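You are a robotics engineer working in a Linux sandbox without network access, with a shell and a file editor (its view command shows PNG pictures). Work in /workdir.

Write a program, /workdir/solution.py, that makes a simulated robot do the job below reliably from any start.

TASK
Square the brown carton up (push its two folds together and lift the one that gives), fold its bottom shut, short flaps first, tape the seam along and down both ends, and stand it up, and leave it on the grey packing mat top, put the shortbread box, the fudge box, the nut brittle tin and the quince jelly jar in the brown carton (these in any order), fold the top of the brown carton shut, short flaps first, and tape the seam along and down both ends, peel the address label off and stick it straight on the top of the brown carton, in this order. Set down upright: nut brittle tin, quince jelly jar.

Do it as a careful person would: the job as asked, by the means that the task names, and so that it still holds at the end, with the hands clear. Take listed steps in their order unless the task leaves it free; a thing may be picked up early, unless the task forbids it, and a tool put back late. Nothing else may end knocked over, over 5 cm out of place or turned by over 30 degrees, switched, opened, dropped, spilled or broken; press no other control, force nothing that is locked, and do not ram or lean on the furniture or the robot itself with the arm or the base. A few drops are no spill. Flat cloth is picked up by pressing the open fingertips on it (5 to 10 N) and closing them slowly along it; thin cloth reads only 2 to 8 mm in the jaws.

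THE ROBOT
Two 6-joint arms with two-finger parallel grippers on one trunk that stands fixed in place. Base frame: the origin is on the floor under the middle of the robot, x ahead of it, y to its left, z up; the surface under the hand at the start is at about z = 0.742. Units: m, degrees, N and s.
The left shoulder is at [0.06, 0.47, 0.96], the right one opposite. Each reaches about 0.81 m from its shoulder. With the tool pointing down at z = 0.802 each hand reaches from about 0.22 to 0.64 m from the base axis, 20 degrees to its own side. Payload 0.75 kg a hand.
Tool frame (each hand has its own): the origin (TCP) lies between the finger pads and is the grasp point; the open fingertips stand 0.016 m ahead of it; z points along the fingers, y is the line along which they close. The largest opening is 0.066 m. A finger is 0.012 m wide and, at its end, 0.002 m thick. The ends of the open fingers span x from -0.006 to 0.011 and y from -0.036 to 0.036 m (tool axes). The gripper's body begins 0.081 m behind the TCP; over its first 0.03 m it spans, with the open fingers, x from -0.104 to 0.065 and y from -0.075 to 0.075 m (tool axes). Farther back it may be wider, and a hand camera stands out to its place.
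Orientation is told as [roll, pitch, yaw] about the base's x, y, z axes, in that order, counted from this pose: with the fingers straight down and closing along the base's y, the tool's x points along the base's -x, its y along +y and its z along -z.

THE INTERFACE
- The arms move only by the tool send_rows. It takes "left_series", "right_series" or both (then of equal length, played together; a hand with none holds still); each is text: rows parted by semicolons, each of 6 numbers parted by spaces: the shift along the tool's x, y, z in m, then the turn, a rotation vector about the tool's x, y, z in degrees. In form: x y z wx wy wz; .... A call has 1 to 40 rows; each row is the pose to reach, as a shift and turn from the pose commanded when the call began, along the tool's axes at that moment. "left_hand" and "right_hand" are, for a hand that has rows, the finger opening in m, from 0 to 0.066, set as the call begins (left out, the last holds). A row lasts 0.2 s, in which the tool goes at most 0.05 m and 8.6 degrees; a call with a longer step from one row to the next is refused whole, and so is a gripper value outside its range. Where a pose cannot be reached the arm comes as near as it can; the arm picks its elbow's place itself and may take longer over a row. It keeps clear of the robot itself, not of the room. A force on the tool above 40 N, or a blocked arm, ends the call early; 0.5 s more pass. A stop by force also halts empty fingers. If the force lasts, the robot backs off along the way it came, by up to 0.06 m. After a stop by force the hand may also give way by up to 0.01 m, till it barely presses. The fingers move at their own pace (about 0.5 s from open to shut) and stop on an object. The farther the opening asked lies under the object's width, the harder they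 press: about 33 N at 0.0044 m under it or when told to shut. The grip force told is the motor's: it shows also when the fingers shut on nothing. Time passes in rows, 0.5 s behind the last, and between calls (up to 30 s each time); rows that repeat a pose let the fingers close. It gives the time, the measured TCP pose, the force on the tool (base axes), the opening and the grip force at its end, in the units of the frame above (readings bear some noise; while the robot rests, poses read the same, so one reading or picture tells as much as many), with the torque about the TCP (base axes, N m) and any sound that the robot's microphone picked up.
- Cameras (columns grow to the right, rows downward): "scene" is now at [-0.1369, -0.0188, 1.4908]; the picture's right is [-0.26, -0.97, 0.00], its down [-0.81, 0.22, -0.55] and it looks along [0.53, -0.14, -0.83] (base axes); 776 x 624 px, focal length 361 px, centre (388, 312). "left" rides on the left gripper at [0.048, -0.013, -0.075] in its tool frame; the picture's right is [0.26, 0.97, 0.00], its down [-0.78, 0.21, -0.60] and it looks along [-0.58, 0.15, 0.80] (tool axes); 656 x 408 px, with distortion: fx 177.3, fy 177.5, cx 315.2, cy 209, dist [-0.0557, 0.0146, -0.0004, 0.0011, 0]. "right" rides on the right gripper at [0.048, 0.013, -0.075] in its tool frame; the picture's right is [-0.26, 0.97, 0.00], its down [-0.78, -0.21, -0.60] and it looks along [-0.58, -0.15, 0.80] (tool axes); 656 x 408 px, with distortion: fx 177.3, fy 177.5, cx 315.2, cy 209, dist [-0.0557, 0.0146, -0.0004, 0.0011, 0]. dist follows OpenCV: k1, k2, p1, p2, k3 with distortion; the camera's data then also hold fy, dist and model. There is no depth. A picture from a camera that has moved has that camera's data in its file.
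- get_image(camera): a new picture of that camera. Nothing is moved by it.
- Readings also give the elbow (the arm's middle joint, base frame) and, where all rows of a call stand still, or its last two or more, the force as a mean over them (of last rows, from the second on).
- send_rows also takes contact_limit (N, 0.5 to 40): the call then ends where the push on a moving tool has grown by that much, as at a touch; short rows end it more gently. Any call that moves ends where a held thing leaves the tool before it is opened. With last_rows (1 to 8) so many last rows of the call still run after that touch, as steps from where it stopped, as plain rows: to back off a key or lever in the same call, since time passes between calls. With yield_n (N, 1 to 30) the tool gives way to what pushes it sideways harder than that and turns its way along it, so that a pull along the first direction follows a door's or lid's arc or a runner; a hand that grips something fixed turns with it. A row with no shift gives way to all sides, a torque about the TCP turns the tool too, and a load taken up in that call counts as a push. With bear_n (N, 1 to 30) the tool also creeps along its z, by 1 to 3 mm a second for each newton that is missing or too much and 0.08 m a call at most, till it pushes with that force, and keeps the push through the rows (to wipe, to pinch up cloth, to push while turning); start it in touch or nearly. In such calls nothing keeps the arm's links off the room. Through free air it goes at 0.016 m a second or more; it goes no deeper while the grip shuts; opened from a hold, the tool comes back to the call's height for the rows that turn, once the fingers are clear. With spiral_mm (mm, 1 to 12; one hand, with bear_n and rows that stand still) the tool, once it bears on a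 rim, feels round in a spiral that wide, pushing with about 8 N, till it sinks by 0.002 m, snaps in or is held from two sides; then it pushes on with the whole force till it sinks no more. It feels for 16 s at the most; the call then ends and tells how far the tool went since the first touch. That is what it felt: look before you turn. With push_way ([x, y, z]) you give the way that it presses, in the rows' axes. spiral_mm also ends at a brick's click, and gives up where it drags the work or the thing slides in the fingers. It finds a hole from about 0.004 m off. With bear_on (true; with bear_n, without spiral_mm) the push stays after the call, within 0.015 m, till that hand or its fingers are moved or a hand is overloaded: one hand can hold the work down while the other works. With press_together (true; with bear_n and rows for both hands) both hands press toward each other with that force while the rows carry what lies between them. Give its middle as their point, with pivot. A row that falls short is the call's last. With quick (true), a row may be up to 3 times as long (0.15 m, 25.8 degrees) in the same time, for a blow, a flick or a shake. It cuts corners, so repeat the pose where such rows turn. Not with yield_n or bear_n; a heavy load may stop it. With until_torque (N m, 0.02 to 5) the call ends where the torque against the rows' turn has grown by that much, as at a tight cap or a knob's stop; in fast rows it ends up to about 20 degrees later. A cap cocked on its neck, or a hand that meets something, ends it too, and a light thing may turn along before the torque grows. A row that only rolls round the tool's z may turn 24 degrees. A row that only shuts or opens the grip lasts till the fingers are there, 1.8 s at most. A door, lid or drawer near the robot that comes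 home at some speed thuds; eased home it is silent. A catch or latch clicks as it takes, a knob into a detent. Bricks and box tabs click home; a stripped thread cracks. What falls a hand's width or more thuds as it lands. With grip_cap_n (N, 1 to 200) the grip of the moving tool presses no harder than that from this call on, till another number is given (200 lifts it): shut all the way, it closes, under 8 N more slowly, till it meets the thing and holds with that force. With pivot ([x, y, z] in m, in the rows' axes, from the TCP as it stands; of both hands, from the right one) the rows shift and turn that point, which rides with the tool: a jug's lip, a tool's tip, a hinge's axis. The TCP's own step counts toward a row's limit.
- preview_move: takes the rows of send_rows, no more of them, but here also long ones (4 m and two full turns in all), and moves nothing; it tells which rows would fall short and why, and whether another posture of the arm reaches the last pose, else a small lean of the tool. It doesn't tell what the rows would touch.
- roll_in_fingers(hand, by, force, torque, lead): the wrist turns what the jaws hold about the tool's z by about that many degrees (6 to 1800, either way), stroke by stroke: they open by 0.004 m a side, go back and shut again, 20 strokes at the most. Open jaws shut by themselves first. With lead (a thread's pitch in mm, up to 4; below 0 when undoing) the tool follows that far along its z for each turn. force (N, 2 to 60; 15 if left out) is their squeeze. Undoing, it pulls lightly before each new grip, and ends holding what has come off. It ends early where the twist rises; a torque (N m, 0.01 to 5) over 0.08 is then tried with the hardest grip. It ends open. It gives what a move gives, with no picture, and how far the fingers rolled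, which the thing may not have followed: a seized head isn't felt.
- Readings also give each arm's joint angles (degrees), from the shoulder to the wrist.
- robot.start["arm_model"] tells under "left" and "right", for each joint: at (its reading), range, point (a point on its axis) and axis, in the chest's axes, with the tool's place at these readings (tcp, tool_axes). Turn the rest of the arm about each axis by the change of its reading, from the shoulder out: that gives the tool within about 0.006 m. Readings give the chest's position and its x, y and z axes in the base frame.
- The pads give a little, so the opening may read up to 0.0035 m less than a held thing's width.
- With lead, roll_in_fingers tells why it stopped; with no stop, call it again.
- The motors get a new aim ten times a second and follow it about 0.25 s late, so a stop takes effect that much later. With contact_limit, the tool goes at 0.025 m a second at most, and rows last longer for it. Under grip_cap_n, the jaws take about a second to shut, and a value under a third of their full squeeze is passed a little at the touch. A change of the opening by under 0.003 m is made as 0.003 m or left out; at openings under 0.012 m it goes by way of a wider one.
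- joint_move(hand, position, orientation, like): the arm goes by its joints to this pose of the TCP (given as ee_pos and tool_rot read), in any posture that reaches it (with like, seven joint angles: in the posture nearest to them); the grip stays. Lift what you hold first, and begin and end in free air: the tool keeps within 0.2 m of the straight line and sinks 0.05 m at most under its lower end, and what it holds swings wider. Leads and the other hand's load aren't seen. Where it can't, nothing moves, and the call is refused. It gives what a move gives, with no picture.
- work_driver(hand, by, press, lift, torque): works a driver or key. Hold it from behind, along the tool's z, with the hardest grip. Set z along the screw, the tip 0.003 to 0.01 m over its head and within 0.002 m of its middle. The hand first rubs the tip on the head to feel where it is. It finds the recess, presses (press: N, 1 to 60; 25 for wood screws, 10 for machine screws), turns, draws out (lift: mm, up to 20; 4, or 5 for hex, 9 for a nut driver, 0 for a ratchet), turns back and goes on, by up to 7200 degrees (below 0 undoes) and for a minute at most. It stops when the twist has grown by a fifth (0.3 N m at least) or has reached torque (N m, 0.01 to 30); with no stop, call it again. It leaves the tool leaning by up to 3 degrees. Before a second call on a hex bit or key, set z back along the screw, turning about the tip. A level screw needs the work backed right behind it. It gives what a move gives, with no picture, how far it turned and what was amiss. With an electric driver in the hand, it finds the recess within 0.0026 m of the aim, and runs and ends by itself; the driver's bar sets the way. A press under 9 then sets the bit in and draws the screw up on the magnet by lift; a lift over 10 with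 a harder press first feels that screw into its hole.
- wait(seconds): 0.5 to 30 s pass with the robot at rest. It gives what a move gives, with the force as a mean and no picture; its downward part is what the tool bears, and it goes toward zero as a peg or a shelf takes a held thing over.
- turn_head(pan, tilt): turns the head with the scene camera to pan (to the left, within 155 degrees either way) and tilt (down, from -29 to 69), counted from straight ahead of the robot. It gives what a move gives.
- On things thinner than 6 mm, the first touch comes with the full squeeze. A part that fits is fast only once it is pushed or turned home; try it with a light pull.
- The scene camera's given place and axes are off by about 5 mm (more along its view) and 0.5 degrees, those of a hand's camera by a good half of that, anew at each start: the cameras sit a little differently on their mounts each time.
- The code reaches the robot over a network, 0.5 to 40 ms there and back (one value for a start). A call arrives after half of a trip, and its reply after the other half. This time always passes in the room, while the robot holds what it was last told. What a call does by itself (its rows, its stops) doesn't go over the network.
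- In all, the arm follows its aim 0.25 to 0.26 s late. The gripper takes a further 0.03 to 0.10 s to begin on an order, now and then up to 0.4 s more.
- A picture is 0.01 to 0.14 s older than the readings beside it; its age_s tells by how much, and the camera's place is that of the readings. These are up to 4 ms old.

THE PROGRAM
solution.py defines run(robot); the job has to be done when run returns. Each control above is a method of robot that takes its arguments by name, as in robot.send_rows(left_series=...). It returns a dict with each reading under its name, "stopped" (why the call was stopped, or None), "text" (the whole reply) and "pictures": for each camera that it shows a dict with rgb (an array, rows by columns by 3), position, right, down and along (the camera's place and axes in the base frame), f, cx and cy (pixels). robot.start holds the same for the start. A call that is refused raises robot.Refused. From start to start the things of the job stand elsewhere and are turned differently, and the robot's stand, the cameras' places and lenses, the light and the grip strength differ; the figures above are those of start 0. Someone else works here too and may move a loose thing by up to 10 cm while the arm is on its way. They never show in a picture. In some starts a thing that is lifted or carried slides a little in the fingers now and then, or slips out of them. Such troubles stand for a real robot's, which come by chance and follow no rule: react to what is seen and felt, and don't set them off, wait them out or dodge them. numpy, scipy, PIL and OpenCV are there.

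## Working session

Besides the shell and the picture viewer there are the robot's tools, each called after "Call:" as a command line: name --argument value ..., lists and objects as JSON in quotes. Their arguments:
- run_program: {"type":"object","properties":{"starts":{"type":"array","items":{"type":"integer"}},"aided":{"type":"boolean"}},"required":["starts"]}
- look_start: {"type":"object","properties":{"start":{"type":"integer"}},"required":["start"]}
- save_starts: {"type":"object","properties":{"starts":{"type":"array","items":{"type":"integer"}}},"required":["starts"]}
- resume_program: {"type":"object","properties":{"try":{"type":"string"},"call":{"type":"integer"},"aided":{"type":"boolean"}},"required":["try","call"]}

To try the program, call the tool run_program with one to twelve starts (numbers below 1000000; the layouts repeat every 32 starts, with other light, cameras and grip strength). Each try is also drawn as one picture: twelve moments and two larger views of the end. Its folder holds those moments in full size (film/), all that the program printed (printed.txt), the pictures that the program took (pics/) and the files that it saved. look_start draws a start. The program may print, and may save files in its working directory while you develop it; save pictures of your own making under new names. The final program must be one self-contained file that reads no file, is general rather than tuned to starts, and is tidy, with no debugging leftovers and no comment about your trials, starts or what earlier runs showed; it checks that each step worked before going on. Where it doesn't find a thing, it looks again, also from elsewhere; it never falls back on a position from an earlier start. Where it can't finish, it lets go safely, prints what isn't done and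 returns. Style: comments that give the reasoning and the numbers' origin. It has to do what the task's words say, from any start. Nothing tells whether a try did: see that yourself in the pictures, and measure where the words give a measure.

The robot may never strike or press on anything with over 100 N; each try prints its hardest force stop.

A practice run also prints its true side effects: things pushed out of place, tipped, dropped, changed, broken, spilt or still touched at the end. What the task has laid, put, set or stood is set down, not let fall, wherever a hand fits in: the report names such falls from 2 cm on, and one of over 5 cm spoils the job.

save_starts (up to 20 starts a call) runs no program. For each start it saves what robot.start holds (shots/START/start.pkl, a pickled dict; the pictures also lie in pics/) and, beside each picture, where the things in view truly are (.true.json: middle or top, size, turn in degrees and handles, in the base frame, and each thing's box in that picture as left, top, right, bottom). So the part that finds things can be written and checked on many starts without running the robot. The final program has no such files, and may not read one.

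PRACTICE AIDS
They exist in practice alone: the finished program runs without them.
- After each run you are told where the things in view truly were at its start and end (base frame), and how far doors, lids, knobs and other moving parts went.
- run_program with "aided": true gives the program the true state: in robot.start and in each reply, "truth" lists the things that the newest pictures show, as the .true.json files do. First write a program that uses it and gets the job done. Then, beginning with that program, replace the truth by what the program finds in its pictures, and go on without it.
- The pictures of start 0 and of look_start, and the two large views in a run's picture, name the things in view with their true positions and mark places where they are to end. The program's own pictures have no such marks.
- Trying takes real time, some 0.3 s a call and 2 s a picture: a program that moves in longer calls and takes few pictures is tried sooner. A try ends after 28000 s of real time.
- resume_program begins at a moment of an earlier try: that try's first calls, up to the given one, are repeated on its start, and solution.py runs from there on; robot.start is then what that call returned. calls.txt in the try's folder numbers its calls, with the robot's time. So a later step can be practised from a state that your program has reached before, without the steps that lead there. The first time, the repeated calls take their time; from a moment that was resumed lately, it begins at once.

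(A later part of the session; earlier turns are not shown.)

```bash
cd /workdir && cat dev/base.py
```

```text
import math
import re
from itertools import product

import cv2
import numpy as np
from scipy.ndimage import map_coordinates
from scipy.optimize import least_squares
from scipy.spatial.distance import cdist
from scipy.spatial.transform import Rotation


# ---------------------------------------------------------------- geometry

def vec(*v):
    return np.array(v, float)


EX, EY, EZ = np.eye(3)
DOWN = np.diag([-1.0, 1.0, -1.0])  # the tool's axes at roll = pitch = yaw = 0


def unit(v):
    return np.asarray(v, float) / np.linalg.norm(v)


def cos(deg):
    return math.cos(math.radians(deg))


def sin(deg):
    return math.sin(math.radians(deg))


def wrap(deg, period=360.0):
    return (deg + period / 2) % period - period / 2


def rx(deg):
    c, s = cos(deg), sin(deg)
    return np.array([[1, 0, 0], [0, c, -s], [0, s, c]])


def ry(deg):
    c, s = cos(deg), sin(deg)
    return np.array([[c, 0, s], [0, 1, 0], [-s, 0, c]])


def rz(deg):
    c, s = cos(deg), sin(deg)
    return np.array([[c, -s, 0], [s, c, 0], [0, 0, 1]])


def turn(rotvec):
    return Rotation.from_rotvec(rotvec, degrees=True).as_matrix()


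def turn_between(Ra, Rb):
    """Rotation vector (degrees, in Ra's axes) that takes Ra to Rb."""
    return Rotation.from_matrix(Ra.T @ Rb).as_rotvec(degrees=True)


def from_rpy(rpy):
    return rz(rpy[2]) @ ry(rpy[1]) @ rx(rpy[0]) @ DOWN


def to_rpy(R):
    return Rotation.from_matrix(R @ DOWN).as_euler("xyz", degrees=True)


def heading(v):
    return math.degrees(math.atan2(v[1], v[0]))


def aim(azimuth, tilt, roll=0.0):
    """Tool axes with the fingers leaning `tilt` out of the vertical toward `azimuth`.

    At roll 0 the jaws close level and the tall camera bracket (tool -x) is on the upper side.
    """
    return rz(azimuth) @ ry(-tilt) @ DOWN @ rz(roll)


def flat(azimuth):
    return vec(cos(azimuth), sin(azimuth), 0)


def tool(pointing, closing, bracket):
    """Tool axes from the fingers' direction, the jaws' line and the side for the tall bracket."""
    z = unit(pointing)
    x = unit(np.cross(closing, z))
    x = -x if x @ bracket > 0 else x
    return np.column_stack([x, np.cross(z, x), z])


def fingertip(y=0.0):
    """The end of a finger that stands `y` beside the tool's middle, in tool axes."""
    return vec(0.002, y, 0.016)


def edgewise(azimuth, tilt, side):
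    """As aim(), with one finger under the other and the bracket to the left (side 1) or right."""
    return aim(azimuth, tilt, -90 * side)


def lower_tip(R, opening):
    return fingertip(-np.sign(R[2, 1]) * (opening / 2 + 0.002))


def put(point, R, part):
    """TCP pose that puts `part` (a point in tool axes) at `point`."""
    return np.asarray(point, float) - R @ part, R


def relative(frame, pose):
    return frame[1].T @ (pose[0] - frame[0]), frame[1].T @ pose[1]


def placed(frame, pose):
    return frame[0] + frame[1] @ pose[0], frame[1] @ pose[1]


def nudged(pose, by):
    """A pose shifted (m) and turned (degrees) along its own axes by six numbers."""
    return placed(pose, (by[:3], turn(by[3:])))


# ---------------------------------------------------------------- arm model
# Link lengths and joint ranges are those of robot.start["arm_model"].

HANDS = ("left", "right")
SHOULDER = {"left": vec(0.06, 0.47, 0.96), "right": vec(0.06, -0.47, 0.96)}
SENSE = {"left": vec(-1, 1, 1, -1, 1, -1), "right": np.ones(6)}
UPPER_ARM, FOREARM, WRIST_TO_TCP = math.hypot(0.3, 0.06), 0.3, 0.2
ELBOW_KINK = math.degrees(math.atan2(0.06, 0.3))
JOINT_LOW, JOINT_HIGH = vec(-165, -100, 20, -165, -100, -165), vec(165, 70, 170, 165, 122, 165)


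def links(hand, q):
    """Elbow, wrist and TCP positions and the tool's axes at the joint angles q."""
    q = q * SENSE[hand]
    elbow = SHOULDER[hand] + (rz(q[0]) @ ry(q[1] + ELBOW_KINK))[:, 2] * UPPER_ARM
    R = rz(q[0]) @ ry(q[1] + q[2])
    wrist = elbow + R[:, 2] * FOREARM
    R = R @ rz(q[3]) @ ry(q[4]) @ rz(q[5])
    return elbow, wrist, wrist + R[:, 2] * WRIST_TO_TCP, R


def solve_joints(hand, p, R, near=None):
    """Joint angles for a TCP pose, in the posture nearest to `near`; out of reach, the arm is stretched toward it."""
    d = p - R[:, 2] * WRIST_TO_TCP - SHOULDER[hand]
    c = min(1.0, (d @ d - UPPER_ARM ** 2 - FOREARM ** 2) / (2 * UPPER_ARM * FOREARM))
    bend = math.acos(c)
    lean = math.atan2(math.hypot(d[0], d[1]), d[2])
    lean -= math.atan2(FOREARM * math.sin(bend), UPPER_ARM + FOREARM * c)
    arm = [heading(d), math.degrees(lean) - ELBOW_KINK, math.degrees(bend) + ELBOW_KINK]
    W = (rz(arm[0]) @ ry(arm[1] + arm[2])).T @ R
    pitch = math.degrees(math.acos(min(1.0, max(-1.0, W[2, 2]))))
    both = [vec(*arm, heading(s * W[:, 2]), s * pitch, heading([-s * W[2, 0], s * W[2, 1]])) * SENSE[hand]
            for s in (1, -1)]
    if near is None:
        return both[0]
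    return min((near + wrap(q - near) for q in both), key=lambda q: np.abs(q - near).sum())


def joint_margin(q):
    return min((q - JOINT_LOW).min(), (JOINT_HIGH - q).min())


def overreach(hand, p, R):
    """How far (m) a pose lies beyond the stretched arm."""
    return np.linalg.norm(p - R[:, 2] * WRIST_TO_TCP - SHOULDER[hand]) - UPPER_ARM - FOREARM


def joint_lag(hand, q, way):
    """How far (degrees) each joint rests from its command after it has moved `way` (-1 to 1).

    A soft joint sags with the weight that it bears and trails by its friction, which grows
    with that weight too. The factors are a least-squares fit to free moves of these arms.
    """
    elbow, wrist, _, R = links(hand, q)
    a = q * SENSE[hand]
    lift_axis = rz(a[0])[:, 1]
    pitch_axis = (rz(a[0]) @ ry(a[1] + a[2]) @ rz(a[3]))[:, 1]
    gripper = wrist + R[:, 2] * 0.1
    shoulder = np.cross(EZ, gripper + 0.6 * wrist + 1.2 * elbow - 2.8 * SHOULDER[hand]) @ lift_axis
    moment = np.cross(EZ, gripper - wrist)
    roll, pitch = moment @ unit(wrist - elbow) * SENSE[hand][3], moment @ pitch_axis
    sag = vec(0, 0.16 + 0.9 * shoulder, 0.53, 5.5 * roll, 2.9 * pitch - 0.07, 0.05)
    friction = vec(0.1, 0.22 + 0.62 * abs(shoulder), 0.5, 0.12 + 2.2 * abs(roll), 0.24, 0.16)
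    return sag - friction * way


STIFFNESS = vec(86, 530, 454, 21, 74, 21)  # N m a radian, from how far the joints give under a push


def joint_give(hand, q, force, point):
    """How far (degrees) the joints' command must lead for `point` to push with `force`."""
    elbow, wrist, _, R = links(hand, q)
    a = q * SENSE[hand]
    forearm = rz(a[0]) @ ry(a[1] + a[2])
    axes = np.array([EZ, forearm[:, 1], forearm[:, 1], forearm[:, 2], (forearm @ rz(a[3]))[:, 1], R[:, 2]])
    levers = point - np.array([SHOULDER[hand], SHOULDER[hand], elbow, wrist, wrist, wrist])
    return np.degrees((np.cross(levers, force) * axes).sum(axis=1) / STIFFNESS) * SENSE[hand]


# ---------------------------------------------------------------- choosing routes

TABLE, MAT = 0.740, 0.741
PLATE_EDGE, PLATE_TOP = 0.18, 0.83  # the robot's own base plate
# Outline of the gripper in tool axes: its rail, the hand camera, the tall bracket, the fingers' roots.
GRIPPER = np.array(
    [(x, y, z) for z in (-0.081, -0.111) for x in (-0.018, 0.018) for y in np.linspace(-0.075, 0.075, 7)]
    + [(x, y, z) for y in (-0.025, 0.025) for x, z in
       ((0.065, -0.075), (0.065, -0.1), (0.04, -0.075), (-0.045, -0.115), (-0.075, -0.112), (-0.104, -0.102), (-0.112, -0.13))])


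def outline(p, R):
    return p + GRIPPER @ R.T


def outside(*beyond):
    """Distance from a solid, given how far a point lies beyond each of its sides."""
    beyond = np.array(beyond)
    return np.linalg.norm(np.maximum(beyond, 0), axis=0) + np.minimum(beyond.max(axis=0), 0)


# An obstacle is a function that gives the distance of points from it.
def table(points):
    return np.minimum(points[:, 2] - TABLE, outside(points[:, 0] - PLATE_EDGE, points[:, 2] - PLATE_TOP))


def post(x, y, radius, top):
    return lambda points: outside(np.hypot(*(points[:, :2] - (x, y)).T) - radius, points[:, 2] - top)


def other_hand(*poses):
    cloud = np.vstack([outline(*pose) for pose in poses])
    return lambda points: cdist(points, cloud).min(axis=1) - 0.025


def clearance(poses, obstacles):
    """Room (m) around the gripper and around the wrist's motors, a ball of 0.06."""
    points = np.vstack([outline(*pose) for pose in poses])
    wrists = np.array([p - R[:, 2] * WRIST_TO_TCP for p, R in poses])
    return min(min(solid(points).min(), solid(wrists).min() - 0.06) for solid in (table, *obstacles))


def rate_route(hand, poses, obstacles=(), start=None, least=-180.0):
    """How much room a route leaves (degrees in the joints, mm around the gripper), and its first posture."""
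    best = (least, None)
    poses = [pose[:2] for pose in poses]
    if any(overreach(hand, *pose) > 0 for pose in poses):
        return best
    poses = poses[:1] + [pose for a, b in zip(poses, poses[1:]) for pose in between(a, b, steps_between(a, b, 0.05, 12))]
    room = 1000 * clearance(poses, obstacles)
    q = solve_joints(hand, *poses[0])
    for first in [start] if start is not None else (q, wrap(q * vec(1, 1, 1, 1, -1, 1) + vec(0, 0, 0, 180, 0, 180))):
        margin, last = room, first
        for pose in poses:
            q = solve_joints(hand, *pose, last)
            # Near its straight posture the wrist would have to whirl round: no more than 35 degrees a step.
            margin = min(margin, joint_margin(q), 35 - np.abs(q - last).max(), abs(q[4]) - 4 if q[4] * last[4] > 0 else -2.5)
            if margin <= best[0]:
                break
            last = q
        else:
            best = (margin, first)
    return best


def choose(hand, route, options, obstacles=(), enough=10, least=-3, start=None):
    """The first option whose route leaves enough room, else the roomiest; and its first posture."""
    best = (-180.0, None, None)
    for option in options:
        margin, q = rate_route(hand, route(*option), obstacles, start, best[0])
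        if margin > best[0]:
            best = (margin, option, q)
        if margin >= enough:
            break
    note("choose", hand, route.__name__, best, route, obstacles)
    if best[0] < least:
        raise Stuck("the %s hand has no way to %s" % (hand, route.__name__.replace("_", " ")))
    return best[1:]


# ---------------------------------------------------------------- moving

NO_PUSH = np.zeros((2, 3))


def pushing(pose, force, part=fingertip()):
    """A pose at which `part` of the tool pushes with `force` (N, base axes)."""
    return pose[0], pose[1], np.array([pose[1].T @ force, part])


class Stuck(Exception):
    """A step that did not work and cannot be tried again."""


class Arm:
    """What is wanted of one arm (goal) and what the robot was last told (command)."""

    def __init__(self, hand):
        self.hand = hand
        self.goal = self.command = self.q = None
        self.push = NO_PUSH
        self.way = np.zeros(6)    # the way in which each joint last moved
        self.trim = np.zeros(3)   # what the lag model misses at this place
        self.error = np.zeros(9)  # true minus read: six joint angles and the shoulder's place

    def truly(self, pose, q):
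        """The true pose of something on the hand, from its read pose and the read joints."""
        p, R = placed(links(self.hand, q + self.error[:6])[2:], relative(links(self.hand, q)[2:], pose))
        return p + self.error[6:], R

    def joints_for(self, p, R, near):
        return solve_joints(self.hand, p - self.error[6:], R, near) - self.error[:6]

    def row(self, p, R, push=NO_PUSH):
        """Take the next goal; return the command that brings the soft arm there.

        With `push` (a force and a point, in tool axes) it also leans on what it touches there.
        """
        q = self.joints_for(p + self.trim, R, self.q)
        if joint_margin(q) < -12 or overreach(self.hand, p, R) > 0.02:
            raise Stuck("the %s hand cannot reach %s %s" % (self.hand, np.round(p, 3), q.round()))
        q = q.clip(np.minimum(JOINT_LOW, self.q), np.maximum(JOINT_HIGH, self.q))
        self.goal, self.push = (p, R), push
        self.way = np.clip(self.way + (q - self.q) / 0.15, -1, 1)
        self.q = q
        lead = joint_give(self.hand, q, R @ push[0], p + R @ push[1])
        return links(self.hand, q + lead - joint_lag(self.hand, q, self.way))[2:]


class Body:
    """Both arms and the head. Poses are (position, axes); None keeps what is there."""

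    def __init__(self, robot):
        self.robot = robot
        self.now = robot.start
        self.arm = {hand: Arm(hand) for hand in HANDS}
        self.holding = False  # whether a thing that leaves the fingers matters just now
        self.mount = {camera: np.zeros(6) for camera in ("scene", *HANDS)}  # each camera's error of place and aim
        self.mat = None  # the mat's x, y and turn
        self.take_over(HANDS)

    def take_over(self, hands):
        """After a stop the robot holds the measured pose: go on from there."""
        for hand in hands:
            arm = self.arm[hand]
            arm.q, arm.way, arm.trim = self.joints(hand), np.zeros(6), np.zeros(3)
            arm.command = arm.row(*self.pose(hand))

    def pose(self, hand):
        read = vec(*self.now[hand + "_ee_pos"]), from_rpy(self.now[hand + "_tool_rot"])
        return self.arm[hand].truly(read, self.joints(hand))

    def goal(self, hand):
        return self.arm[hand].goal

    def joints(self, hand):
        return np.delete(self.now[hand + "_joint angles"], 2)

    def where(self, hand, part):
        p, R = self.pose(hand)
        return p + R @ part

    def lag(self, hand):
        """Measured minus wanted position: what the hand touches pushes it this way."""
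        return self.pose(hand)[0] - self.goal(hand)[0]

    def opening(self, hand):
        return self.now[hand + "_opening"]

    def send(self, goals, jaws, options, stumbles=3):
        """Play equally long lists of goals; False if a force or a lost hold stopped the robot."""
        rows, source = {hand: [] for hand in goals}, []
        last = {hand: self.arm[hand].command for hand in goals}
        for index, poses in enumerate(zip(*goals.values())):
            new = {hand: self.arm[hand].row(*pose) for hand, pose in zip(goals, poses)}
            parts = max(steps_between(last[hand], new[hand], 0.048, 8.3) for hand in goals)
            for hand in goals:
                rows[hand] += between(last[hand], new[hand], parts)
            source += [index] * parts
            last = new
        for first in range(0, len(source), 40):
            call = {hand + "_hand": float(width) for hand, width in jaws.items()}
            for hand in goals:
                p0, R0 = self.arm[hand].command
                chunk = rows[hand][first:first + 40]
                call[hand + "_series"] = ";".join(
                    " ".join("%.6f" % v for v in (*(R0.T @ (p - p0)), *turn_between(R0, R))) for p, R in chunk)
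                self.arm[hand].command = chunk[-1]
            self.now = self.robot.send_rows(**call, **options)
            # A row that falls a little short, or a thing that only brushed both fingers, is no reason to give up.
            stumble = re.search(r"out of reach.*?row (\d+)", self.now["text"])
            if not self.holding and "left the tool" in (self.now["stopped"] or ""):
                stumble = re.search(r"row (\d+)", self.now["stopped"])
            if stumble or self.now["stopped"]:
                self.take_over(goals)
                if not stumble:
                    return False
                if not stumbles:
                    raise Stuck("a move keeps falling short")
                reached = source[min(first + int(stumble[1]), len(source) - 1)]
                return self.send({hand: goals[hand][reached:] for hand in goals}, jaws, options, stumbles - 1)
        return True

    def move_both(self, waypoints, jaws=None, step=0.035, swing=6.5, **options):
        """Straight lines through waypoints ({hand: pose}), the hands in step with each other."""
        jaws = jaws or {}
        at = {hand: self.goal(hand) for hand in HANDS if hand in jaws or any(hand in w for w in waypoints)}
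        goals = {hand: [] for hand in at}
        for waypoint in waypoints:
            to = {}
            for hand, (p0, R0) in at.items():
                p, R = waypoint.get(hand, (None, None))[:2]
                to[hand] = (p0 if p is None else np.asarray(p, float), R0 if R is None else R)
            pushes = {hand: (waypoint[hand][2:] or (NO_PUSH,))[0] if hand in waypoint else self.arm[hand].push for hand in at}
            parts = max(max(steps_between(at[hand], to[hand], step, swing),
                            math.ceil(np.linalg.norm(pushes[hand][0] - self.arm[hand].push[0]) / 2)) for hand in at)
            for hand in at:
                ramp = np.linspace(self.arm[hand].push, pushes[hand], parts + 1)[1:]
                goals[hand] += [(*pose, push) for pose, push in zip(between(at[hand], to[hand], parts), ramp)]
                self.arm[hand].push = pushes[hand]
            at = to
        return self.send(goals, jaws, options)

    def move(self, hand, *poses, jaws=None, **options):
        return self.move_both([{hand: pose} for pose in poses], None if jaws is None else {hand: jaws}, **options)

    def shift(self, hand, by, **options):
        return self.move(hand, (self.goal(hand)[0] + by, None), **options)

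    def grip(self, hand, width, **options):
        return self.move(hand, (None, None), (None, None), jaws=width, **options)

    def settle(self, *hands, within=0.0015):
        """In free air: trim away the last millimetres between reading and goal."""
        for _ in range(3):
            off = [hand for hand in hands if np.linalg.norm(self.lag(hand)) > within]
            if not off:
                return
            for hand in off:
                self.arm[hand].trim = np.clip(self.arm[hand].trim - 0.8 * self.lag(hand), -0.015, 0.015)
            self.move_both([{hand: (None, None) for hand in off}])

    def follow(self, waypoints, most=0.035, **options):
        """Go through waypoints against a springy load, leaning on by what the hands lag after each."""
        for waypoint in waypoints:
            if not self.move_both([waypoint], **options):
                return False
            for hand in waypoint:
                trim = self.arm[hand].trim - 0.8 * self.lag(hand)
                self.arm[hand].trim = trim * min(1.0, most / np.linalg.norm(trim))
            show(self, 'follow')
        return True

    def relax(self, *hands):
        """The next move no longer leans on anything."""
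        for hand in hands:
            self.arm[hand].trim = np.zeros(3)

    def jump(self, hand, p, R, like=None):
        """Go by the joints. This also makes the robot's command exactly known again."""
        arm = self.arm[hand]
        q = arm.joints_for(p, R, arm.q if like is None else like)
        if joint_margin(q) < -12 or overreach(hand, p, R) > 0.02:
            raise Stuck("the %s hand cannot reach %s %s" % (hand, np.round(p, 3), q.round()))
        # A long way may be refused whole: then go by way of the joints' halfway angles, wrist raised.
        halfway = (arm.q + q) / 2
        halfway[1:3] = np.minimum(halfway[1:3], (0, 100))
        if not (self.by_joints(hand, q) or self.by_joints(hand, halfway) and self.by_joints(hand, q)):
            raise Stuck("the %s arm finds no way to %s" % (hand, np.round(p, 3)))

    def by_joints(self, hand, q):
        p, R = links(hand, q)[2:]
        try:
            self.now = self.robot.joint_move(hand=hand, position=p.tolist(), orientation=to_rpy(R).tolist(),
                                             like=np.insert(q, 2, 0.0).tolist())
        except self.robot.Refused as e:
            note("refused", hand, self.arm[hand].q.round(), q.round(), str(e)[:300])
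            return False
        arm = self.arm[hand]
        arm.goal, arm.command = arm.truly((p, R), q), (p, R)
        arm.q, arm.way, arm.trim, arm.push = q, np.zeros(6), np.zeros(3), NO_PUSH
        if self.now["stopped"]:
            self.take_over([hand])
        return not self.now["stopped"]

    def force(self, hand):
        return vec(*self.now[hand + "_wrist_force"])

    def press(self, hand, way, most, give=0.009):
        """Creep along `way` until the hand stays `give` behind or bears 18 N; False if nothing is met.

        Friction alone leaves a hand up to 5 mm behind and shows as up to 12 N, so less proves nothing.
        """
        for _ in range(math.ceil(most / 0.004)):
            if not self.shift(hand, 0.004 * way):
                return True
            if -self.lag(hand) @ way > give or -self.force(hand) @ way > 18:
                return True
        return False

    def glide(self, hand, by, step=0.005):
        """Move level in short steps, trimming the height after each: good to about a millimetre."""
        parts = math.ceil(np.linalg.norm(by) / step)
        for part in range(parts):
            if not self.shift(hand, by / parts):
                return False
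            note('glide', np.round(self.lag(hand) * 1000, 1))
            if part:
                self.arm[hand].trim = self.arm[hand].trim - 0.6 * self.lag(hand)[2] * EZ
        return True

    def wait(self, seconds):
        self.now = self.robot.wait(seconds=seconds)

    def picture(self, camera):
        return self.robot.get_image(camera=camera)["pictures"][camera]


def steps_between(a, b, step, swing):
    return max(1, math.ceil(max(np.linalg.norm(b[0] - a[0]) / step,
                                np.linalg.norm(turn_between(a[1], b[1])) / swing)))


def between(a, b, parts):
    w = turn_between(a[1], b[1])
    return [(a[0] + (b[0] - a[0]) * t, a[1] @ turn(w * t)) for t in np.arange(1, parts + 1) / parts]
```

```bash
cd /workdir && cat dev/carton.py dev/see.py
```

```text
# ---------------------------------------------------------------- the carton

LONG, SHORT, FLAP, BOARD, SLOT = 0.22, 0.15, 0.075, 0.004, 0.002
HINGE = (0.051, 0.047)  # long and short flaps hinge this far from the walls' middle


CUBE = np.array(list(product((-1, 1), repeat=3)))


def vertices(middles, axes, halves):
    """The eight corners of each of some blocks."""
    return middles[:, None] + (CUBE * halves[:, None]) @ axes.transpose(0, 2, 1)


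class Carton:
    """Where the carton is and how it is folded.

    Its x runs along a long wall and its z toward the end that is being worked on. Walls 0 to 3
    go round z, the long ones first and third; `skew` is the angle inside corner 0. Flap angles
    (0 straight, 90 shut) are listed for the +z end, then for the other end.
    """

    def __init__(self, centre, R, skew=90.0, flaps=np.zeros(8)):
        self.centre, self.R, self.skew, self.flaps = vec(*centre), R, skew, vec(*flaps)

    def but(self, **changes):
        return Carton(**{**vars(self), **changes})

    @property
    def yaw(self):
        return heading(self.R[:, 0])

    def corner(self, i):
        along, across = ((-1, -1), (1, -1), (1, 1), (-1, 1))[i % 4]
        return self.centre + self.R @ (along * LONG * EX + across * SHORT * flat(self.skew)) / 2

    def wall(self, i):
        """Middle of the wall's inner face, its direction and its outward normal."""
        a, b = self.corner(i), self.corner(i + 1)
        return (a + b) / 2, unit(b - a), np.cross(unit(b - a), self.R[:, 2])

    def flap(self, i, angle=None):
        """Middle of the hinge, the way from there to the free edge, and the outer face's normal."""
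        middle, _, out = self.wall(i)
        end = self.R[:, 2] * (1 if i < 4 else -1)
        angle = self.flaps[i] if angle is None else angle
        return (middle + end * HINGE[i % 2] + out * BOARD / 2,
                end * cos(angle) - out * sin(angle), out * cos(angle) + end * sin(angle))

    def boards(self):
        """Middles, axes and half sizes of the four walls and the eight flaps."""
        along = np.array([EX, flat(self.skew), -EX, -flat(self.skew)] * 3)
        out = along[:, [1, 0, 2]] * (1, -1, 0)
        end = np.repeat([EZ, EZ, -EZ], 4, axis=0)
        angle = np.radians(np.r_[np.zeros(4), self.flaps])[:, None]
        way, normal = end * np.cos(angle) - out * np.sin(angle), out * np.cos(angle) + end * np.sin(angle)
        length, hinge = np.tile((LONG, SHORT), 6), np.tile(HINGE, 6)
        middles = (out * BOARD - np.roll(along * length[:, None], -1, axis=0)) / 2
        middles[4:] += (end * hinge[:, None] + way * FLAP / 2)[4:]
        halves = np.column_stack([length / 2, hinge, np.full(12, BOARD / 2)])
        halves[4:, 0] -= SLOT
        halves[4:, 1] = FLAP / 2
        return self.centre + middles @ self.R.T, self.R @ np.stack([along, way, normal], axis=2), halves

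    def lowest(self):
        return vertices(*self.boards())[..., 2].min()

    def grounded(self):
        return self.but(centre=self.centre + (MAT - self.lowest()) * EZ)

    def folded(self, angle, *which):
        return self.but(flaps=[angle if i in which else now for i, now in enumerate(self.flaps)])

    def __call__(self, points):
        """The carton as an obstacle."""
        return np.min([outside(*(np.abs((points - middle) @ axes) - half).T)
                       for middle, axes, half in zip(*self.boards())], axis=0)


def lying(x, y, yaw, skew):
    """The carton on a long wall, x along `yaw` and its z to the right of that."""
    return Carton((x, y, MAT + BOARD + SHORT * sin(skew) / 2), rz(yaw) @ rx(90), skew)


def on_end(x, y, yaw, skew=90.0, legs=FLAP):
    """The carton with its z up, standing on its lower flaps' edges or (legs=0) on a shut end."""
    return Carton((x, y, MAT + max(legs, BOARD / 2) + HINGE[0]), rz(yaw), skew, [0] * 4 + [0 if legs else 90] * 4)


# ---------------------------------------------------------------- pictures

def blur(image, sigma):
    return cv2.GaussianBlur(image, (0, 0), sigma)


def sample(image, pixels):
    """Values between the pixels; 0 beyond the picture."""
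    where = np.float32(pixels).reshape(-1, 1, 2)
    parts = [cv2.remap(image, where[i:i + 30000], None, cv2.INTER_LINEAR) for i in range(0, len(where), 30000)]
    return np.concatenate(parts).reshape(pixels.shape[:-1] + image.shape[2:])


def climb(score, start, steps, finest):
    """Pattern search for the highest score; the steps halve down to `finest` of their first size."""
    best, at, size = score(start), vec(*start), 1.0
    while size >= finest:
        before = best
        for step in np.diag(steps)[np.nonzero(steps)] * size:
            for way in (step, -step):
                tried = best
                while (value := score(at + way)) > best:
                    best, at = value, at + way
                if best > tried:
                    break
        if best == before:
            size /= 2
    return best, at


class View:
    """A picture freed of its lens's distortion, with its camera's pose."""

    def __init__(self, picture):
        self.focal, self.middle = vec(picture["f"], picture.get("fy", picture["f"])), vec(picture["cx"], picture["cy"]) - 0.5
        axes = np.column_stack([picture["right"], picture["down"], picture["along"]])
        self.pose = self.told = vec(*picture["position"]), Rotation.from_matrix(axes).as_matrix()
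        rgb = picture["rgb"]
        if picture.get("dist") is not None:
            rgb = cv2.undistort(rgb, np.vstack([np.column_stack([np.diag(self.focal), self.middle]), EZ]), vec(*picture["dist"]))
        self.rgb = np.float32(rgb)
        self.free = np.ones(rgb.shape[:2], np.float32)  # 0 where the robot is in the way

    def project(self, points, pose=None):
        p, R = pose or self.pose
        local = (points - p) @ R
        return self.middle + self.focal * local[..., :2] / np.maximum(local[..., 2:], 0.005)

    def onto(self, pixels, height):
        """Where the rays of these pixels meet a level plane."""
        rays = np.insert((pixels - self.middle) / self.focal, 2, 1.0, axis=-1) @ self.pose[1].T
        return self.pose[0] + rays * (height - self.pose[0][2]) / np.minimum(rays[..., 2:], -0.01)

    def normals(self, points, along, pose=None):
        """Pixels of points on lines, and the lines' right-hand normals in the picture."""
        pixels = self.project(points, pose)
        run = self.project(points + 0.001 * along, pose) - pixels
        return pixels, run[..., ::-1] * (-1, 1) / (np.linalg.norm(run, axis=-1, keepdims=True) + 1e-9)

    def hide(self, solids, margin):
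        """Mark what lies behind these convex solids."""
        covered = np.zeros(self.free.shape, np.uint8)
        for points in solids:
            cv2.fillConvexPoly(covered, cv2.convexHull(np.int32(self.project(points).clip(-9999, 9999))), 1)
        self.free[cv2.dilate(covered, np.ones((2 * margin + 1,) * 2, np.uint8)) > 0] = 0


class Stencil:
    """Evidence for a thing (-1 to 1 for each pixel) in a window around `point`, at twice the picture's size."""

    def __init__(self, view, evidence, point, radius):
        self.view = view
        half = int(radius * view.focal[0] / np.linalg.norm(point - view.pose[0]) * 2)
        self.origin = view.project(point) - half / 2
        grid = np.float32(self.origin + np.dstack(np.meshgrid(np.arange(2 * half), np.arange(2 * half))) / 2)
        self.evidence = cv2.remap(np.float32(evidence * view.free), grid, None, cv2.INTER_LINEAR)

    def mask(self, solids):
        mask = np.zeros(self.evidence.shape, np.uint8)
        for points in solids:
            hull = cv2.convexHull(np.float32((self.view.project(points) - self.origin) * 2))
            cv2.fillConvexPoly(mask, np.int32(hull * 16), 1, cv2.LINE_8, 4)
        return mask

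    def cover(self, solids):
        """The evidence inside the outline of these convex solids, in pixels."""
        mask = self.mask(solids)
        return cv2.mean(self.evidence, mask)[0] * cv2.countNonZero(mask) / 4

    def match(self, solids):
        """How well outline and evidence agree: their overlap as a share of their union."""
        inside = self.mask(solids) > 0
        seen, refuted = self.evidence > 0.2, self.evidence < -0.2
        return (inside & seen).sum() / max(1, seen.sum() + (inside & refuted).sum())


def finger_solids(pose, opening):
    """Both fingers as wedges, cut off ahead of the hand's camera, and grown by 2 mm."""
    wedge = np.array([(x, y, z) for z, xs, ys in ((0.018, (-0.008, 0.013), (-0.002, 0.006)), (-0.06, (-0.026, 0.048), (-0.002, 0.034)))
                      for x in xs for y in ys]) + (0, opening / 2, 0)
    return [pose[0] + (wedge * (1, side, 1)) @ pose[1].T for side in (1, -1)]


def arm_solids(hand, pose, q, opening):
    """Fingers, rail, camera with bracket, wrist and forearm, each roughly convex."""
    elbow, wrist = links(hand, q)[:2]
    root, parts = pose[0] - 0.11 * pose[1][:, 2], outline(*pose)
    rail = np.vstack([parts[:28], pose[0] + CUBE * (0.03, 0.065, 0.01) @ pose[1].T - 0.068 * pose[1][:, 2]])
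    return (finger_solids(pose, opening) + [rail, np.vstack([parts[28:], parts[28:] - 0.03 * pose[1][:, 2]])]
            + [np.vstack([a + 0.035 * CUBE, b + 0.03 * CUBE]) for a, b in ((wrist, root), (wrist, elbow))])


# ---------------------------------------------------------------- the mat as a yardstick
# The joints read up to 3 degrees off, which puts a fingertip 2 cm from where it is read. But these
# errors stay the same for a whole job, so pictures of the mat's edges from a few postures give them away.

MAT_HALF = vec(0.15, 0.21)


def mat_edges(x, y, yaw):
    """Points along the mat's edges, anticlockwise, and the edges' directions."""
    corners = np.array([(-1, -1), (1, -1), (1, 1), (-1, 1), (-1, -1)]) * MAT_HALF
    points = np.vstack([np.linspace(a, b, 32)[1:-1] for a, b in zip(corners, corners[1:])])
    along = np.repeat([EX, EY, -EX, -EY], 30, axis=0)
    return vec(x, y, MAT) + np.insert(points, 2, 0.0, axis=1) @ rz(yaw).T, along @ rz(yaw).T


def warmth(view, sigma):
    """Log of red over blue: wood and card are 0.75 warmer than the mat in any light."""
    smooth = np.log(blur(view.rgb, sigma) + 8)
    return smooth[..., 0] - smooth[..., 2]


def edge_score(view, warm, pixels, normals):
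    rise = sample(warm, pixels + 3 * normals) - sample(warm, pixels - 3 * normals)
    return (rise.clip(-0.1, 0.5) * sample(view.free, pixels + 3 * normals) * sample(view.free, pixels - 3 * normals)).sum(axis=-1)


def trace_mat(view, edges, pose, reach):
    """Which edge points are seen, and the pixel and normal of each, within `reach` of where they are expected."""
    pixels, normals = view.normals(*edges, pose)
    offsets = np.arange(-reach - 2, reach + 2.1, 0.5)
    line = pixels[:, None] + offsets[:, None] * normals[:, None]
    level, warm, free = (sample(image, line) for image in (blur(view.rgb[..., 0] - view.rgb[..., 2], 0.7), warmth(view, 0.7), view.free))
    rise = (level[:, 6:-2] - level[:, 2:-6]) * (warm[:, 8:] - warm[:, :-8] > 0.25) * (free[:, 8:] * free[:, :-8] > 0.99)
    peak = (rise * np.exp(-(offsets[4:-4] / reach) ** 2 / 2)).argmax(axis=1).clip(1, rise.shape[1] - 2)
    before, top, after = (rise[np.arange(len(peak)), peak + i] for i in (-1, 0, 1))
    seen = (before > 0) & (after > 0) & (top >= before) & (top > after)
    offset = offsets[4 + peak] + 0.25 * (after - before) / np.maximum(2 * top - before - after, 1e-6)
    return np.nonzero(seen)[0], (pixels + offset[:, None] * normals)[seen], normals[seen]


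def misfit(view, points, pose, trace):
    return ((view.project(points[trace[0]], pose) - trace[1]) * trace[2]).sum(axis=1)


def register(view, edges):
    """Trace the mat's edges in a view whose pose may be off by 8 degrees; None if they are not clear."""
    warm = warmth(view, 2.5)
    turns = [vec(0, 0, 0, *w) for w in product(range(-8, 9, 2), range(-8, 9, 2), range(-6, 7, 3))]
    by = max(turns, key=lambda by: edge_score(view, warm, *view.normals(*edges, nudged(view.pose, by))) - 0.2 * np.linalg.norm(by))
    for reach in (9, 6, 4, 3):
        trace = trace_mat(view, edges, nudged(view.pose, by), reach)
        if len(trace[0]) < 25:
            return None
        fit = least_squares(lambda by: np.r_[misfit(view, edges[0], nudged(view.pose, by), trace), by[:3] / 0.02, by[3:] / 6],
                            by, loss="cauchy", f_scale=reach / 6, x_scale=[0.003] * 3 + [1] * 3)
        by = fit.x
    good = np.abs(fit.fun[:-6]) < 0.7
    plausible = np.linalg.norm(by[:3]) < 0.04 and np.linalg.norm(by[3:]) < 10
    return [part[good] for part in trace] if plausible and good.sum() >= 25 else None


def find_mat(view):
    """The mat's middle and turn, from a search over all of the table that both arms reach."""
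    warm = warmth(view, 2.0)
    shifts = np.array([(x, y, 0) for x in np.arange(0.3, 0.66, 0.008) for y in np.arange(-0.45, 0.2, 0.008)])
    found = []
    for yaw in (-8, -4, 0, 4, 8):
        points, along = mat_edges(0, 0, yaw)
        scores = edge_score(view, warm, *view.normals(points + shifts[:, None], along))
        found.append((scores.max(), *shifts[scores.argmax(), :2], yaw))
    return climb(lambda at: edge_score(view, warm, *view.normals(*mat_edges(*at))), max(found)[1:], (0.004, 0.004, 2), 0.1)[1]


def adjust(mat, scene, shots):
    """Fit the mat's place, the scene camera's error and each arm's errors to all traces at once.

    `scene` is (view, trace) and `shots` lists (hand, joints, view, trace). Each arm has its nine
    errors and six for its camera's mount. The spreads are those given for this robot.
    """
    arm_spread = [1.5] * 6 + [0.003] * 3 + [0.003] * 3 + [0.3] * 3
    spread = vec(0.05, 0.05, 5, 0.005, 0.005, 0.008, 0.5, 0.5, 0.5, *arm_spread, *arm_spread)
    arms = {hand: Arm(hand) for hand in HANDS}

    def misfits(x):
        points, errors = mat_edges(*mat + x[:3])[0], dict(zip(HANDS, x[9:].reshape(2, 15)))
        for hand in HANDS:
            arms[hand].error = errors[hand][:9]
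        return [misfit(scene[0], points, nudged(scene[0].told, x[3:9]), scene[1])] + [
            misfit(view, points, nudged(arms[hand].truly(view.told, q), errors[hand][9:]), trace) for hand, q, view, trace in shots]

    while True:
        # Neighbouring edge points err alike, so they count as good to 0.6 pixels though they scatter by 0.15.
        x = spread * least_squares(lambda u: np.r_[np.concatenate(misfits(u * spread)) / 0.6, u], np.zeros(len(spread)), method="lm").x
        errors = [np.sqrt(np.mean(part ** 2)) for part in misfits(x)[1:]]
        note("adjust", np.round(errors, 2))
        if not shots or max(errors) < 0.6:
            return mat + x[:3], x[3:9], dict(zip(HANDS, x[9:].reshape(2, 15))), shots
        shots = [shot for shot, error in zip(shots, errors) if error < max(errors)]


CAMERA_AT = {"left": vec(0.048, -0.013, -0.075), "right": vec(0.048, 0.013, -0.075)}
CAMERA_ALONG = {"left": vec(-0.58, 0.15, 0.80), "right": vec(-0.58, -0.15, 0.80)}


def in_view(hand, pose, point):
    """Whether a point is well inside the hand camera's picture, and beyond the fingers."""
    way = unit(pose[1].T @ (point - pose[0]) - CAMERA_AT[hand])
    return way @ CAMERA_ALONG[hand] > cos(38) and way[0] > -0.45


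def look(b, camera="scene"):
    """A new view, its pose corrected and the robot marked in it."""
    view = View(b.picture(camera))
    view.pose = nudged(view.told if camera == "scene" else b.arm[camera].truly(view.told, b.joints(camera)), b.mount[camera])
    for hand in HANDS:
        solids = arm_solids(hand, b.pose(hand), b.joints(hand), b.opening(hand))
        view.hide(solids[:2] if hand == camera else solids, 3)
    return view


def sighting_poses(hand, mat, count):
    """Postures as unlike each other as can be, high over the table, from which the hand sees the mat."""
    def surroundings(points):
        return np.minimum(points[:, 2] - 0.88, mat[0] + 0.2 - points[:, 0])

    found = []
    for x, y, turned, tilt, roll in product((0.28, 0.46), (-0.15, 0.05, 0.25), (-60, -20, 20, 60), (10, 35, 65), range(-160, 200, 40)):
        p = vec(x, mat[1] + y, 0.98)
        R = aim(heading(p - SHOULDER[hand]) + turned, tilt, roll)
        if in_view(hand, (p, R), vec(*mat[:2], MAT)):
            q = rate_route(hand, [(p, R)], [surroundings], least=10)[1]
            found += [] if q is None else [q]
    found, chosen = np.array(found), [0]
    while len(chosen) < count:
        chosen.append(cdist(np.exp(1j * np.radians(found)).view(float) * np.repeat((3, 3, 3, 1, 1.5, 1), 2),
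                            np.exp(1j * np.radians(found[chosen])).view(float) * np.repeat((3, 3, 3, 1, 1.5, 1), 2)).min(axis=1).argmax())
    return list(found[chosen])


def calibrate(b):
    """Find the mat, then learn from its edges how far off the cameras and the joints' readings are."""
    for pan in (-5, -15, 5):
        b.robot.turn_head(pan=pan, tilt=50)
        scene = look(b)
        mat = find_mat(scene)
        if traced := register(scene, mat_edges(*mat)):
            break
    else:
        raise Stuck("the packing mat is not to be seen")
    shots = []
    for hand in HANDS:
        postures = sighting_poses(hand, mat, 12)
        while postures:
            q = postures.pop(np.argmin([np.abs(q - b.arm[hand].q).max() for q in postures]))
            if b.by_joints(hand, q):
                b.wait(0.5)
                view = look(b, hand)
                trace = register(view, mat_edges(*mat))
                shots += [(hand, b.joints(hand), view, trace)] if trace else []
                note('shot', hand, q.round(), trace and len(trace[0]))
        park(b, hand)
    b.mat, b.mount["scene"], errors, kept = adjust(mat, (scene, traced), shots)
    note('calibration', (mat, scene, traced, shots), b.mat, b.mount['scene'], errors, kept)
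    for hand in HANDS:
        if sum(shot[0] == hand for shot in kept) < 4:
            raise Stuck("the %s hand's camera does not make out the mat" % hand)
        b.arm[hand].error, b.mount[hand] = errors[hand][:9], errors[hand][9:]
    b.take_over(HANDS)
    park(b, *HANDS)
```

```bash
cd /workdir && cat dev/dbg.py dev/e29.py; cat tmp/S.py; cat mk lg
```

```text
import time, pickle, os
np.set_printoptions(precision=4, suppress=True, linewidth=200)
_log = open('log.txt', 'w', buffering=1)
def log(*a): print(*[(np.round(x, 4) if isinstance(x, (np.ndarray, float)) else x) for x in a], file=_log)
def why(hand, poses, obstacles, q):
    poses = [p[:2] for p in poses]
    poses = poses[:1] + [pose for a, b in zip(poses, poses[1:]) for pose in between(a, b, steps_between(a, b, 0.05, 12))]; L = []
    for k, pose in enumerate(poses):
        n = solve_joints(hand, *pose, q)
        m = np.minimum(n - JOINT_LOW, JOINT_HIGH - n); L += [(m.min(), 'q%d' % (m.argmin() + 1), k), (35 - np.abs(n - q).max(), 'step', k), (abs(n[4]) - 4 if n[4] * q[4] > 0 else -2.5, 'singular', k)]; q = n
        for j, o in enumerate((table, *obstacles)):
            d = o(outline(*pose)); L += [(1000 * d.min(), 'obst%d pt%s' % (j, GRIPPER[d.argmin()].round(2)), k), (1000 * (o((pose[0] - pose[1][:, 2] * 0.2)[None])[0] - 0.06), 'wrist obst%d' % j, k)]
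    v = min(L); return '<- %s at %d/%d' % (v[1], v[2], len(poses))
QUIET = {'move_a_thing'}
def note(*a):
    if a[0] == 'choose' and a[2] in QUIET: pass
    elif a[0] == 'choose': log(a[1][0], a[2], 'room %.0f' % a[3][0], a[3][1], None if a[3][2] is None else a[3][2].round().astype(int), why(a[1], a[4](*a[3][1]), a[5], a[3][2]) if a[3][2] is not None and a[3][0] < 8 else '')
    elif a[0] == 'calibration':
        mat, scene, traced, shots = a[1]; pack = lambda v: (v.told, v.focal, v.middle)
        pickle.dump((mat, pack(scene), traced, [(h, q, pack(v), t) for h, q, v, t in shots]), open('traces.pkl', 'wb')); pickle.dump(a[2:5], open('cal.pkl', 'wb'))
        log('mat', a[2], 'scene', a[3], 'kept', len(a[5]), *['\n%s %s' % (h, a[4][h].round(3)) for h in HANDS])
    elif a[0] == 'glide': print(a[1][2], end=' ', file=_log)
    else: log(*a)
TRUTH = {}; FAKE = bool(os.environ.get('FAKE'))
class Spy:
    def __init__(s, r): s.r = r; s.start = r.start; s.Refused = r.Refused; s.n = 0; s.note(r.start); s.last = r.start; s.body = None; s.file = open('state.pkl', 'wb'); s.kept = None
    def note(s, rep):
        t = rep.get('truth') or []
        if isinstance(t, dict): t = t['things']
        for x in t: TRUTH[x['name']] = dict(x, n=s.n)
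        TRUTH['n'] = s.n
    def save(s): pass
    def __getattr__(s, name):
        def f(**k):
            s.save(); rep = getattr(s.r, name)(**k); s.n += 1; s.note(rep); s.last = rep if 'left_ee_pos' in rep else s.last
            if rep.get('stopped'): log('STOP', s.n, rep['stopped'][:110])
            for l in rep['text'].split('\n'):
                if l and l != 'taken' and 'joints allow' not in l and 'stops so far' not in l and not l.startswith('stopped in') and not l.startswith(('time_s', 'left_', 'right_', 'chest', 'head pan')): log('TEXT', s.n, l[:160])
            return rep
        return f
def snap(b, name, cam='scene'):
    p = b.picture(cam); cv2.imwrite(name + '.png', p['rgb'][:, :, ::-1]); pickle.dump((p, dict(TRUTH), {k: v for k, v in b.now.items() if k != 'pictures'}), open(name + '.pkl', 'wb')); return p
SIDES = ('front', 'right', 'back', 'left'); LAST = [None]
def true_box(T=None):
    """carton frame: x A->B, y front->back, z toward the BOTTOM end"""
    T = T or TRUTH; n = T['n']; pts = []; skew = LAST[0].skew if LAST[0] else 2.0; flaps = LAST[0].flaps.copy() if LAST[0] else np.zeros(8)
    fresh = {k: x for k, x in T.items() if k != 'n' and x['n'] == n}
    for i, s in enumerate(SIDES):
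        x = fresh.get('brown carton %s wall' % s)
        if x: skew = 180 - x['now'] if s == 'back' else x['now']
    m = Carton((0, 0, 0), np.eye(3), skew)
    for i, s in enumerate(SIDES):
        x = fresh.get('brown carton %s wall' % s if i else 'brown carton')
        if x: pts.append((m.wall(i)[0] + 0.002 * m.wall(i)[2], x['centre']))
        for j, e in ((i, 'bottom'), (i + 4, 'top')):
            x = fresh.get('brown carton %s %s flap' % (s, e))
            if x:
                flaps[j] = x['now']; h, d, _ = m.flap(j, x['now']); pts += [(h, x['pivot']), (h + d * 0.0375, x['centre']), (h + m.wall(i)[1] * (0.1 if j > 3 else -0.1), vec(*x['pivot']) + 0.1 * vec(*x['axis']))]
    if len(pts) < 3: return LAST[0]
    a, c = (np.array(v, float) for v in zip(*pts)); R = Rotation.align_vectors(c - c.mean(0), a - a.mean(0))[0].as_matrix()
    LAST[0] = Carton(c.mean(0) - R @ a.mean(0), R, skew, flaps); return LAST[0]
def flipped(c):
    return Carton(c.centre, c.R @ rx(180), 180 - c.skew, c.flaps[[6, 5, 4, 7, 2, 1, 0, 3]])
def half_turned(c):
    return Carton(c.centre, c.R @ rz(180), c.skew, c.flaps[[2, 3, 0, 1, 6, 7, 4, 5]])
def like(c, prior):
    return max((c, flipped(c), half_turned(c), half_turned(flipped(c))), key=lambda k: np.trace(k.R.T @ prior.R))
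def true_carton(b, prior):
    if FAKE: return prior
    b.picture('scene'); return like(true_box(), prior)
SHOW = []
def show(b, tag=''):
    o = []; n = TRUTH['n']; c = None if FAKE else true_box()
    if c: o.append('c%s yaw%.0f zt%.0f sk%.0f f%s' % (c.centre.round(3), c.yaw, math.degrees(math.acos(np.clip(c.R[2, 2], -1, 1))), c.skew, ','.join('%.0f' % v for v in c.flaps + 0.01)))
    for k in SHOW:
        x = TRUTH.get(k)
        if x and x['n'] == n: o.append('%s%s y%.0f t%s' % (k[-3:], x.get('centre', x.get('top')), x['yaw'], x.get('tilt')))
    L = b.now
    log('#%d' % n, tag, ' '.join(o), '| ' + ' '.join('%s e%s F%s w%.0f' % (h[0], np.round(b.lag(h) * 1000).astype(int), np.round(L[h + '_wrist_force']).astype(int), 1000 * b.opening(h)) for h in HANDS))
def start_no():
    return int(os.environ.get('FAKE') or os.getcwd().split('start')[-1].split('_')[0])
import glob, copy
def freeze(v):
    if isinstance(v, Carton): return ('Carton', vars(v))
    if isinstance(v, dict): return {k: freeze(x) for k, x in v.items() if not callable(x) or isinstance(x, Carton)}
    return v
def thaw(v):
    if isinstance(v, tuple) and len(v) == 2 and isinstance(v[0], str) and v[0] == 'Carton': return Carton(**v[1])
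    if isinstance(v, dict): return {k: thaw(x) for k, x in v.items()}
    return v
def mark(b, name):
    """a resume point: resume at the call number that is logged"""
    b.wait(0.5); log('MARK', name, 'call', OFFSET[0] + b.robot.n)
    pickle.dump(dict(t=b.now['time_s'], p=b.now['left_ee_pos'] + b.now['right_ee_pos'], n=OFFSET[0] + b.robot.n, name=name, last=freeze(LAST[0]), arms={h: vars(b.arm[h]) for h in HANDS}, mem=freeze(b.mem)), open('mark_%s.pkl' % name, 'wb'))
OFFSET = [0]
def setup(robot, head=True, offset=0):
    robot = Spy(robot); b = Body(robot); b.mem = {}; OFFSET[0] = offset
    if head:
        FAKE or true_box(); robot.turn_head(pan=-5, tilt=50)
        for h in HANDS: b.jump(h, *b.pose(h))
        return b
    def cost(f):
        m = pickle.load(open(f, 'rb'))
        if os.environ.get('MARK'): return 0 if f.endswith(os.environ['MARK'] + '.pkl') else 1e9
        return abs(m['t'] - b.now['time_s']) / 3 + 200 * np.abs(vec(*m['p']) - vec(*b.now['left_ee_pos'], *b.now['right_ee_pos'])).max()
    f = min(sorted(glob.glob('/workdir/runs/*_start%d/mark_*.pkl' % start_no()))[::-1], key=cost, default=None)
    if f and cost(f) < 5:
        m = pickle.load(open(f, 'rb'))
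        for h in HANDS:
            vars(b.arm[h]).update(m['arms'][h])
            if FAKE: robot.r.cmd[h] = b.arm[h].command; robot.r.q[h] = b.arm[h].q
        b.mem = thaw(m['mem']); OFFSET[0] = m['n']; LAST[0] = thaw(m['last']); log('resumed', f, m['t'] - b.now['time_s'], vec(*m['p']) - vec(*b.now['left_ee_pos'], *b.now['right_ee_pos']))
    else: log('NO MARK', f, f and cost(f), b.now['time_s'])
    if FAKE: b.wait(1)
    b.picture('scene')
    return b

def true_posts(m):
    return [post(*TRUTH[k]['centre'][:2], r, z) for k, r, z in (('nut brittle tin', 0.027, 0.802), ('quince jelly jar', 0.026, 0.80), ('fudge box', 0.04, 0.777), ('shortbread box', 0.05, 0.78)) if k in TRUTH] + [post(m[0] + 0.05, m[1] - 0.29, 0.055, 0.80)]

def true_gun(b, prior, name=None):
    if FAKE: return prior
    snap(b, name) if name else b.picture('scene')
    g = TRUTH['red tape gun']
    if g['n'] != TRUTH['n']: log('gun STALE'); return prior
    c, h = vec(*g['centre']), vec(*g['handles'][0])
    def res(w):
        R = turn(w) @ prior[1]
        return np.r_[1000 * (R @ vec(0.0938, 0.0169, 0) - (c - h)), wrap(heading(R[:, 0]) - g['yaw']) * math.hypot(*R[:2, 0]), math.degrees(math.acos(np.clip(R[2, 2], -1, 1))) - g['tilt'], 0.05 * w]
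    R = turn(least_squares(res, np.zeros(3)).x) @ prior[1]
    return c + R @ vec(0.0305, 0.009, 0), R

def inject(b):
    """calibration of an earlier run, shifted to the true frame"""
    if FAKE: return
    mat, cam, err = pickle.load(open('/workdir/runs/043_start%d/cal.pkl' % (start_no() % 32), 'rb'))
    off = np.r_[mat[:2] - true_mat()[:2], 0]
    for h in HANDS:
        if not b.arm[h].error.any():
            b.arm[h].error = err[h][:9] - np.r_[np.zeros(6), off]; b.take_over([h])

def true_mat():
    import json
    return vec(*[t for f in glob.glob('/workdir/shots/%d/pics/*scene*.true.json' % (start_no() % 32)) for t in json.load(open(f))['things'] if t['name'] == 'grey packing mat top'][0]['top'])
def static():
    import json
    return {t['name']: t for f in sorted(glob.glob('/workdir/shots/%d/pics/*.true.json' % (start_no() % 32))) for t in json.load(open(f))['things']}
def true_feeder():
    f = static()['address label']; return Thing('label feeder', *(vec(*f['centre']) + 0.026 * flat(f['yaw'] + 90))[:2], f['yaw'])


def run(robot):
    b = setup(robot); t0 = time.time()
    try:
        park(b, *HANDS); calibrate(b); snap(b, 'scene'); log('time', b.now['time_s'], time.time() - t0, time.process_time())
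        for hand, p in (('left', vec(b.mat[0] - 0.05, b.mat[1] + 0.32, 0.95)), ('right', vec(b.mat[0] - 0.08, b.mat[1] - 0.3, 0.95))):
            b.jump(hand, p, aim(heading(p - SHOULDER[hand]), 15), like=solve_joints(hand, *PARK[hand])); b.wait(0.5); snap(b, 'hover_' + hand, hand)
        snap(b, 'scene2')
    except Stuck as e: log('STUCK', e)
import sys, pickle, glob, json, time
for f in ('base','carton','see'): exec(open('/workdir/dev/%s.py'%f).read())
np.set_printoptions(precision=2, suppress=True, linewidth=200)
def note(*a): pass
def load(f): return pickle.load(open(f,'rb'))
def shot(n):
    S=load(f'/workdir/shots/{n}/start.pkl'); f=glob.glob(f'/workdir/shots/{n}/pics/*scene*.true.json')[0]
    return S,{t['name']:t for t in json.load(open(f))['things']}
def read_pose(now,h): return vec(*now[h+'_ee_pos']),from_rpy(now[h+'_tool_rot'])
def joints(now,h): return np.delete(now[h+'_joint angles'],2)
def scene_view(pic,now):
    v=View(pic)
    for h in HANDS: v.hide(arm_solids(h,read_pose(now,h),joints(now,h),now[h+'_opening']),2)
    return v
#!/bin/bash
cd /workdir; f=""; for x in "$@"; do f="$f dev/$x.py"; done; cat dev/base.py dev/carton.py dev/dbg.py $f > solution.py; python3 -m py_compile solution.py
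#!/bin/bash
# print the logs of the newest run (all its starts)
cd /workdir; n=$(ls runs | tail -1 | cut -d_ -f1); for r in runs/${n}_*; do echo "== $r"; tail -${1:-60} $r/log.txt | sed -E 's/([^0-9])0\./\1./g; s/\[ +/[/g; s/ +\]/]/g; s/ +/ /g' | cut -c1-${2:-190}; done
```

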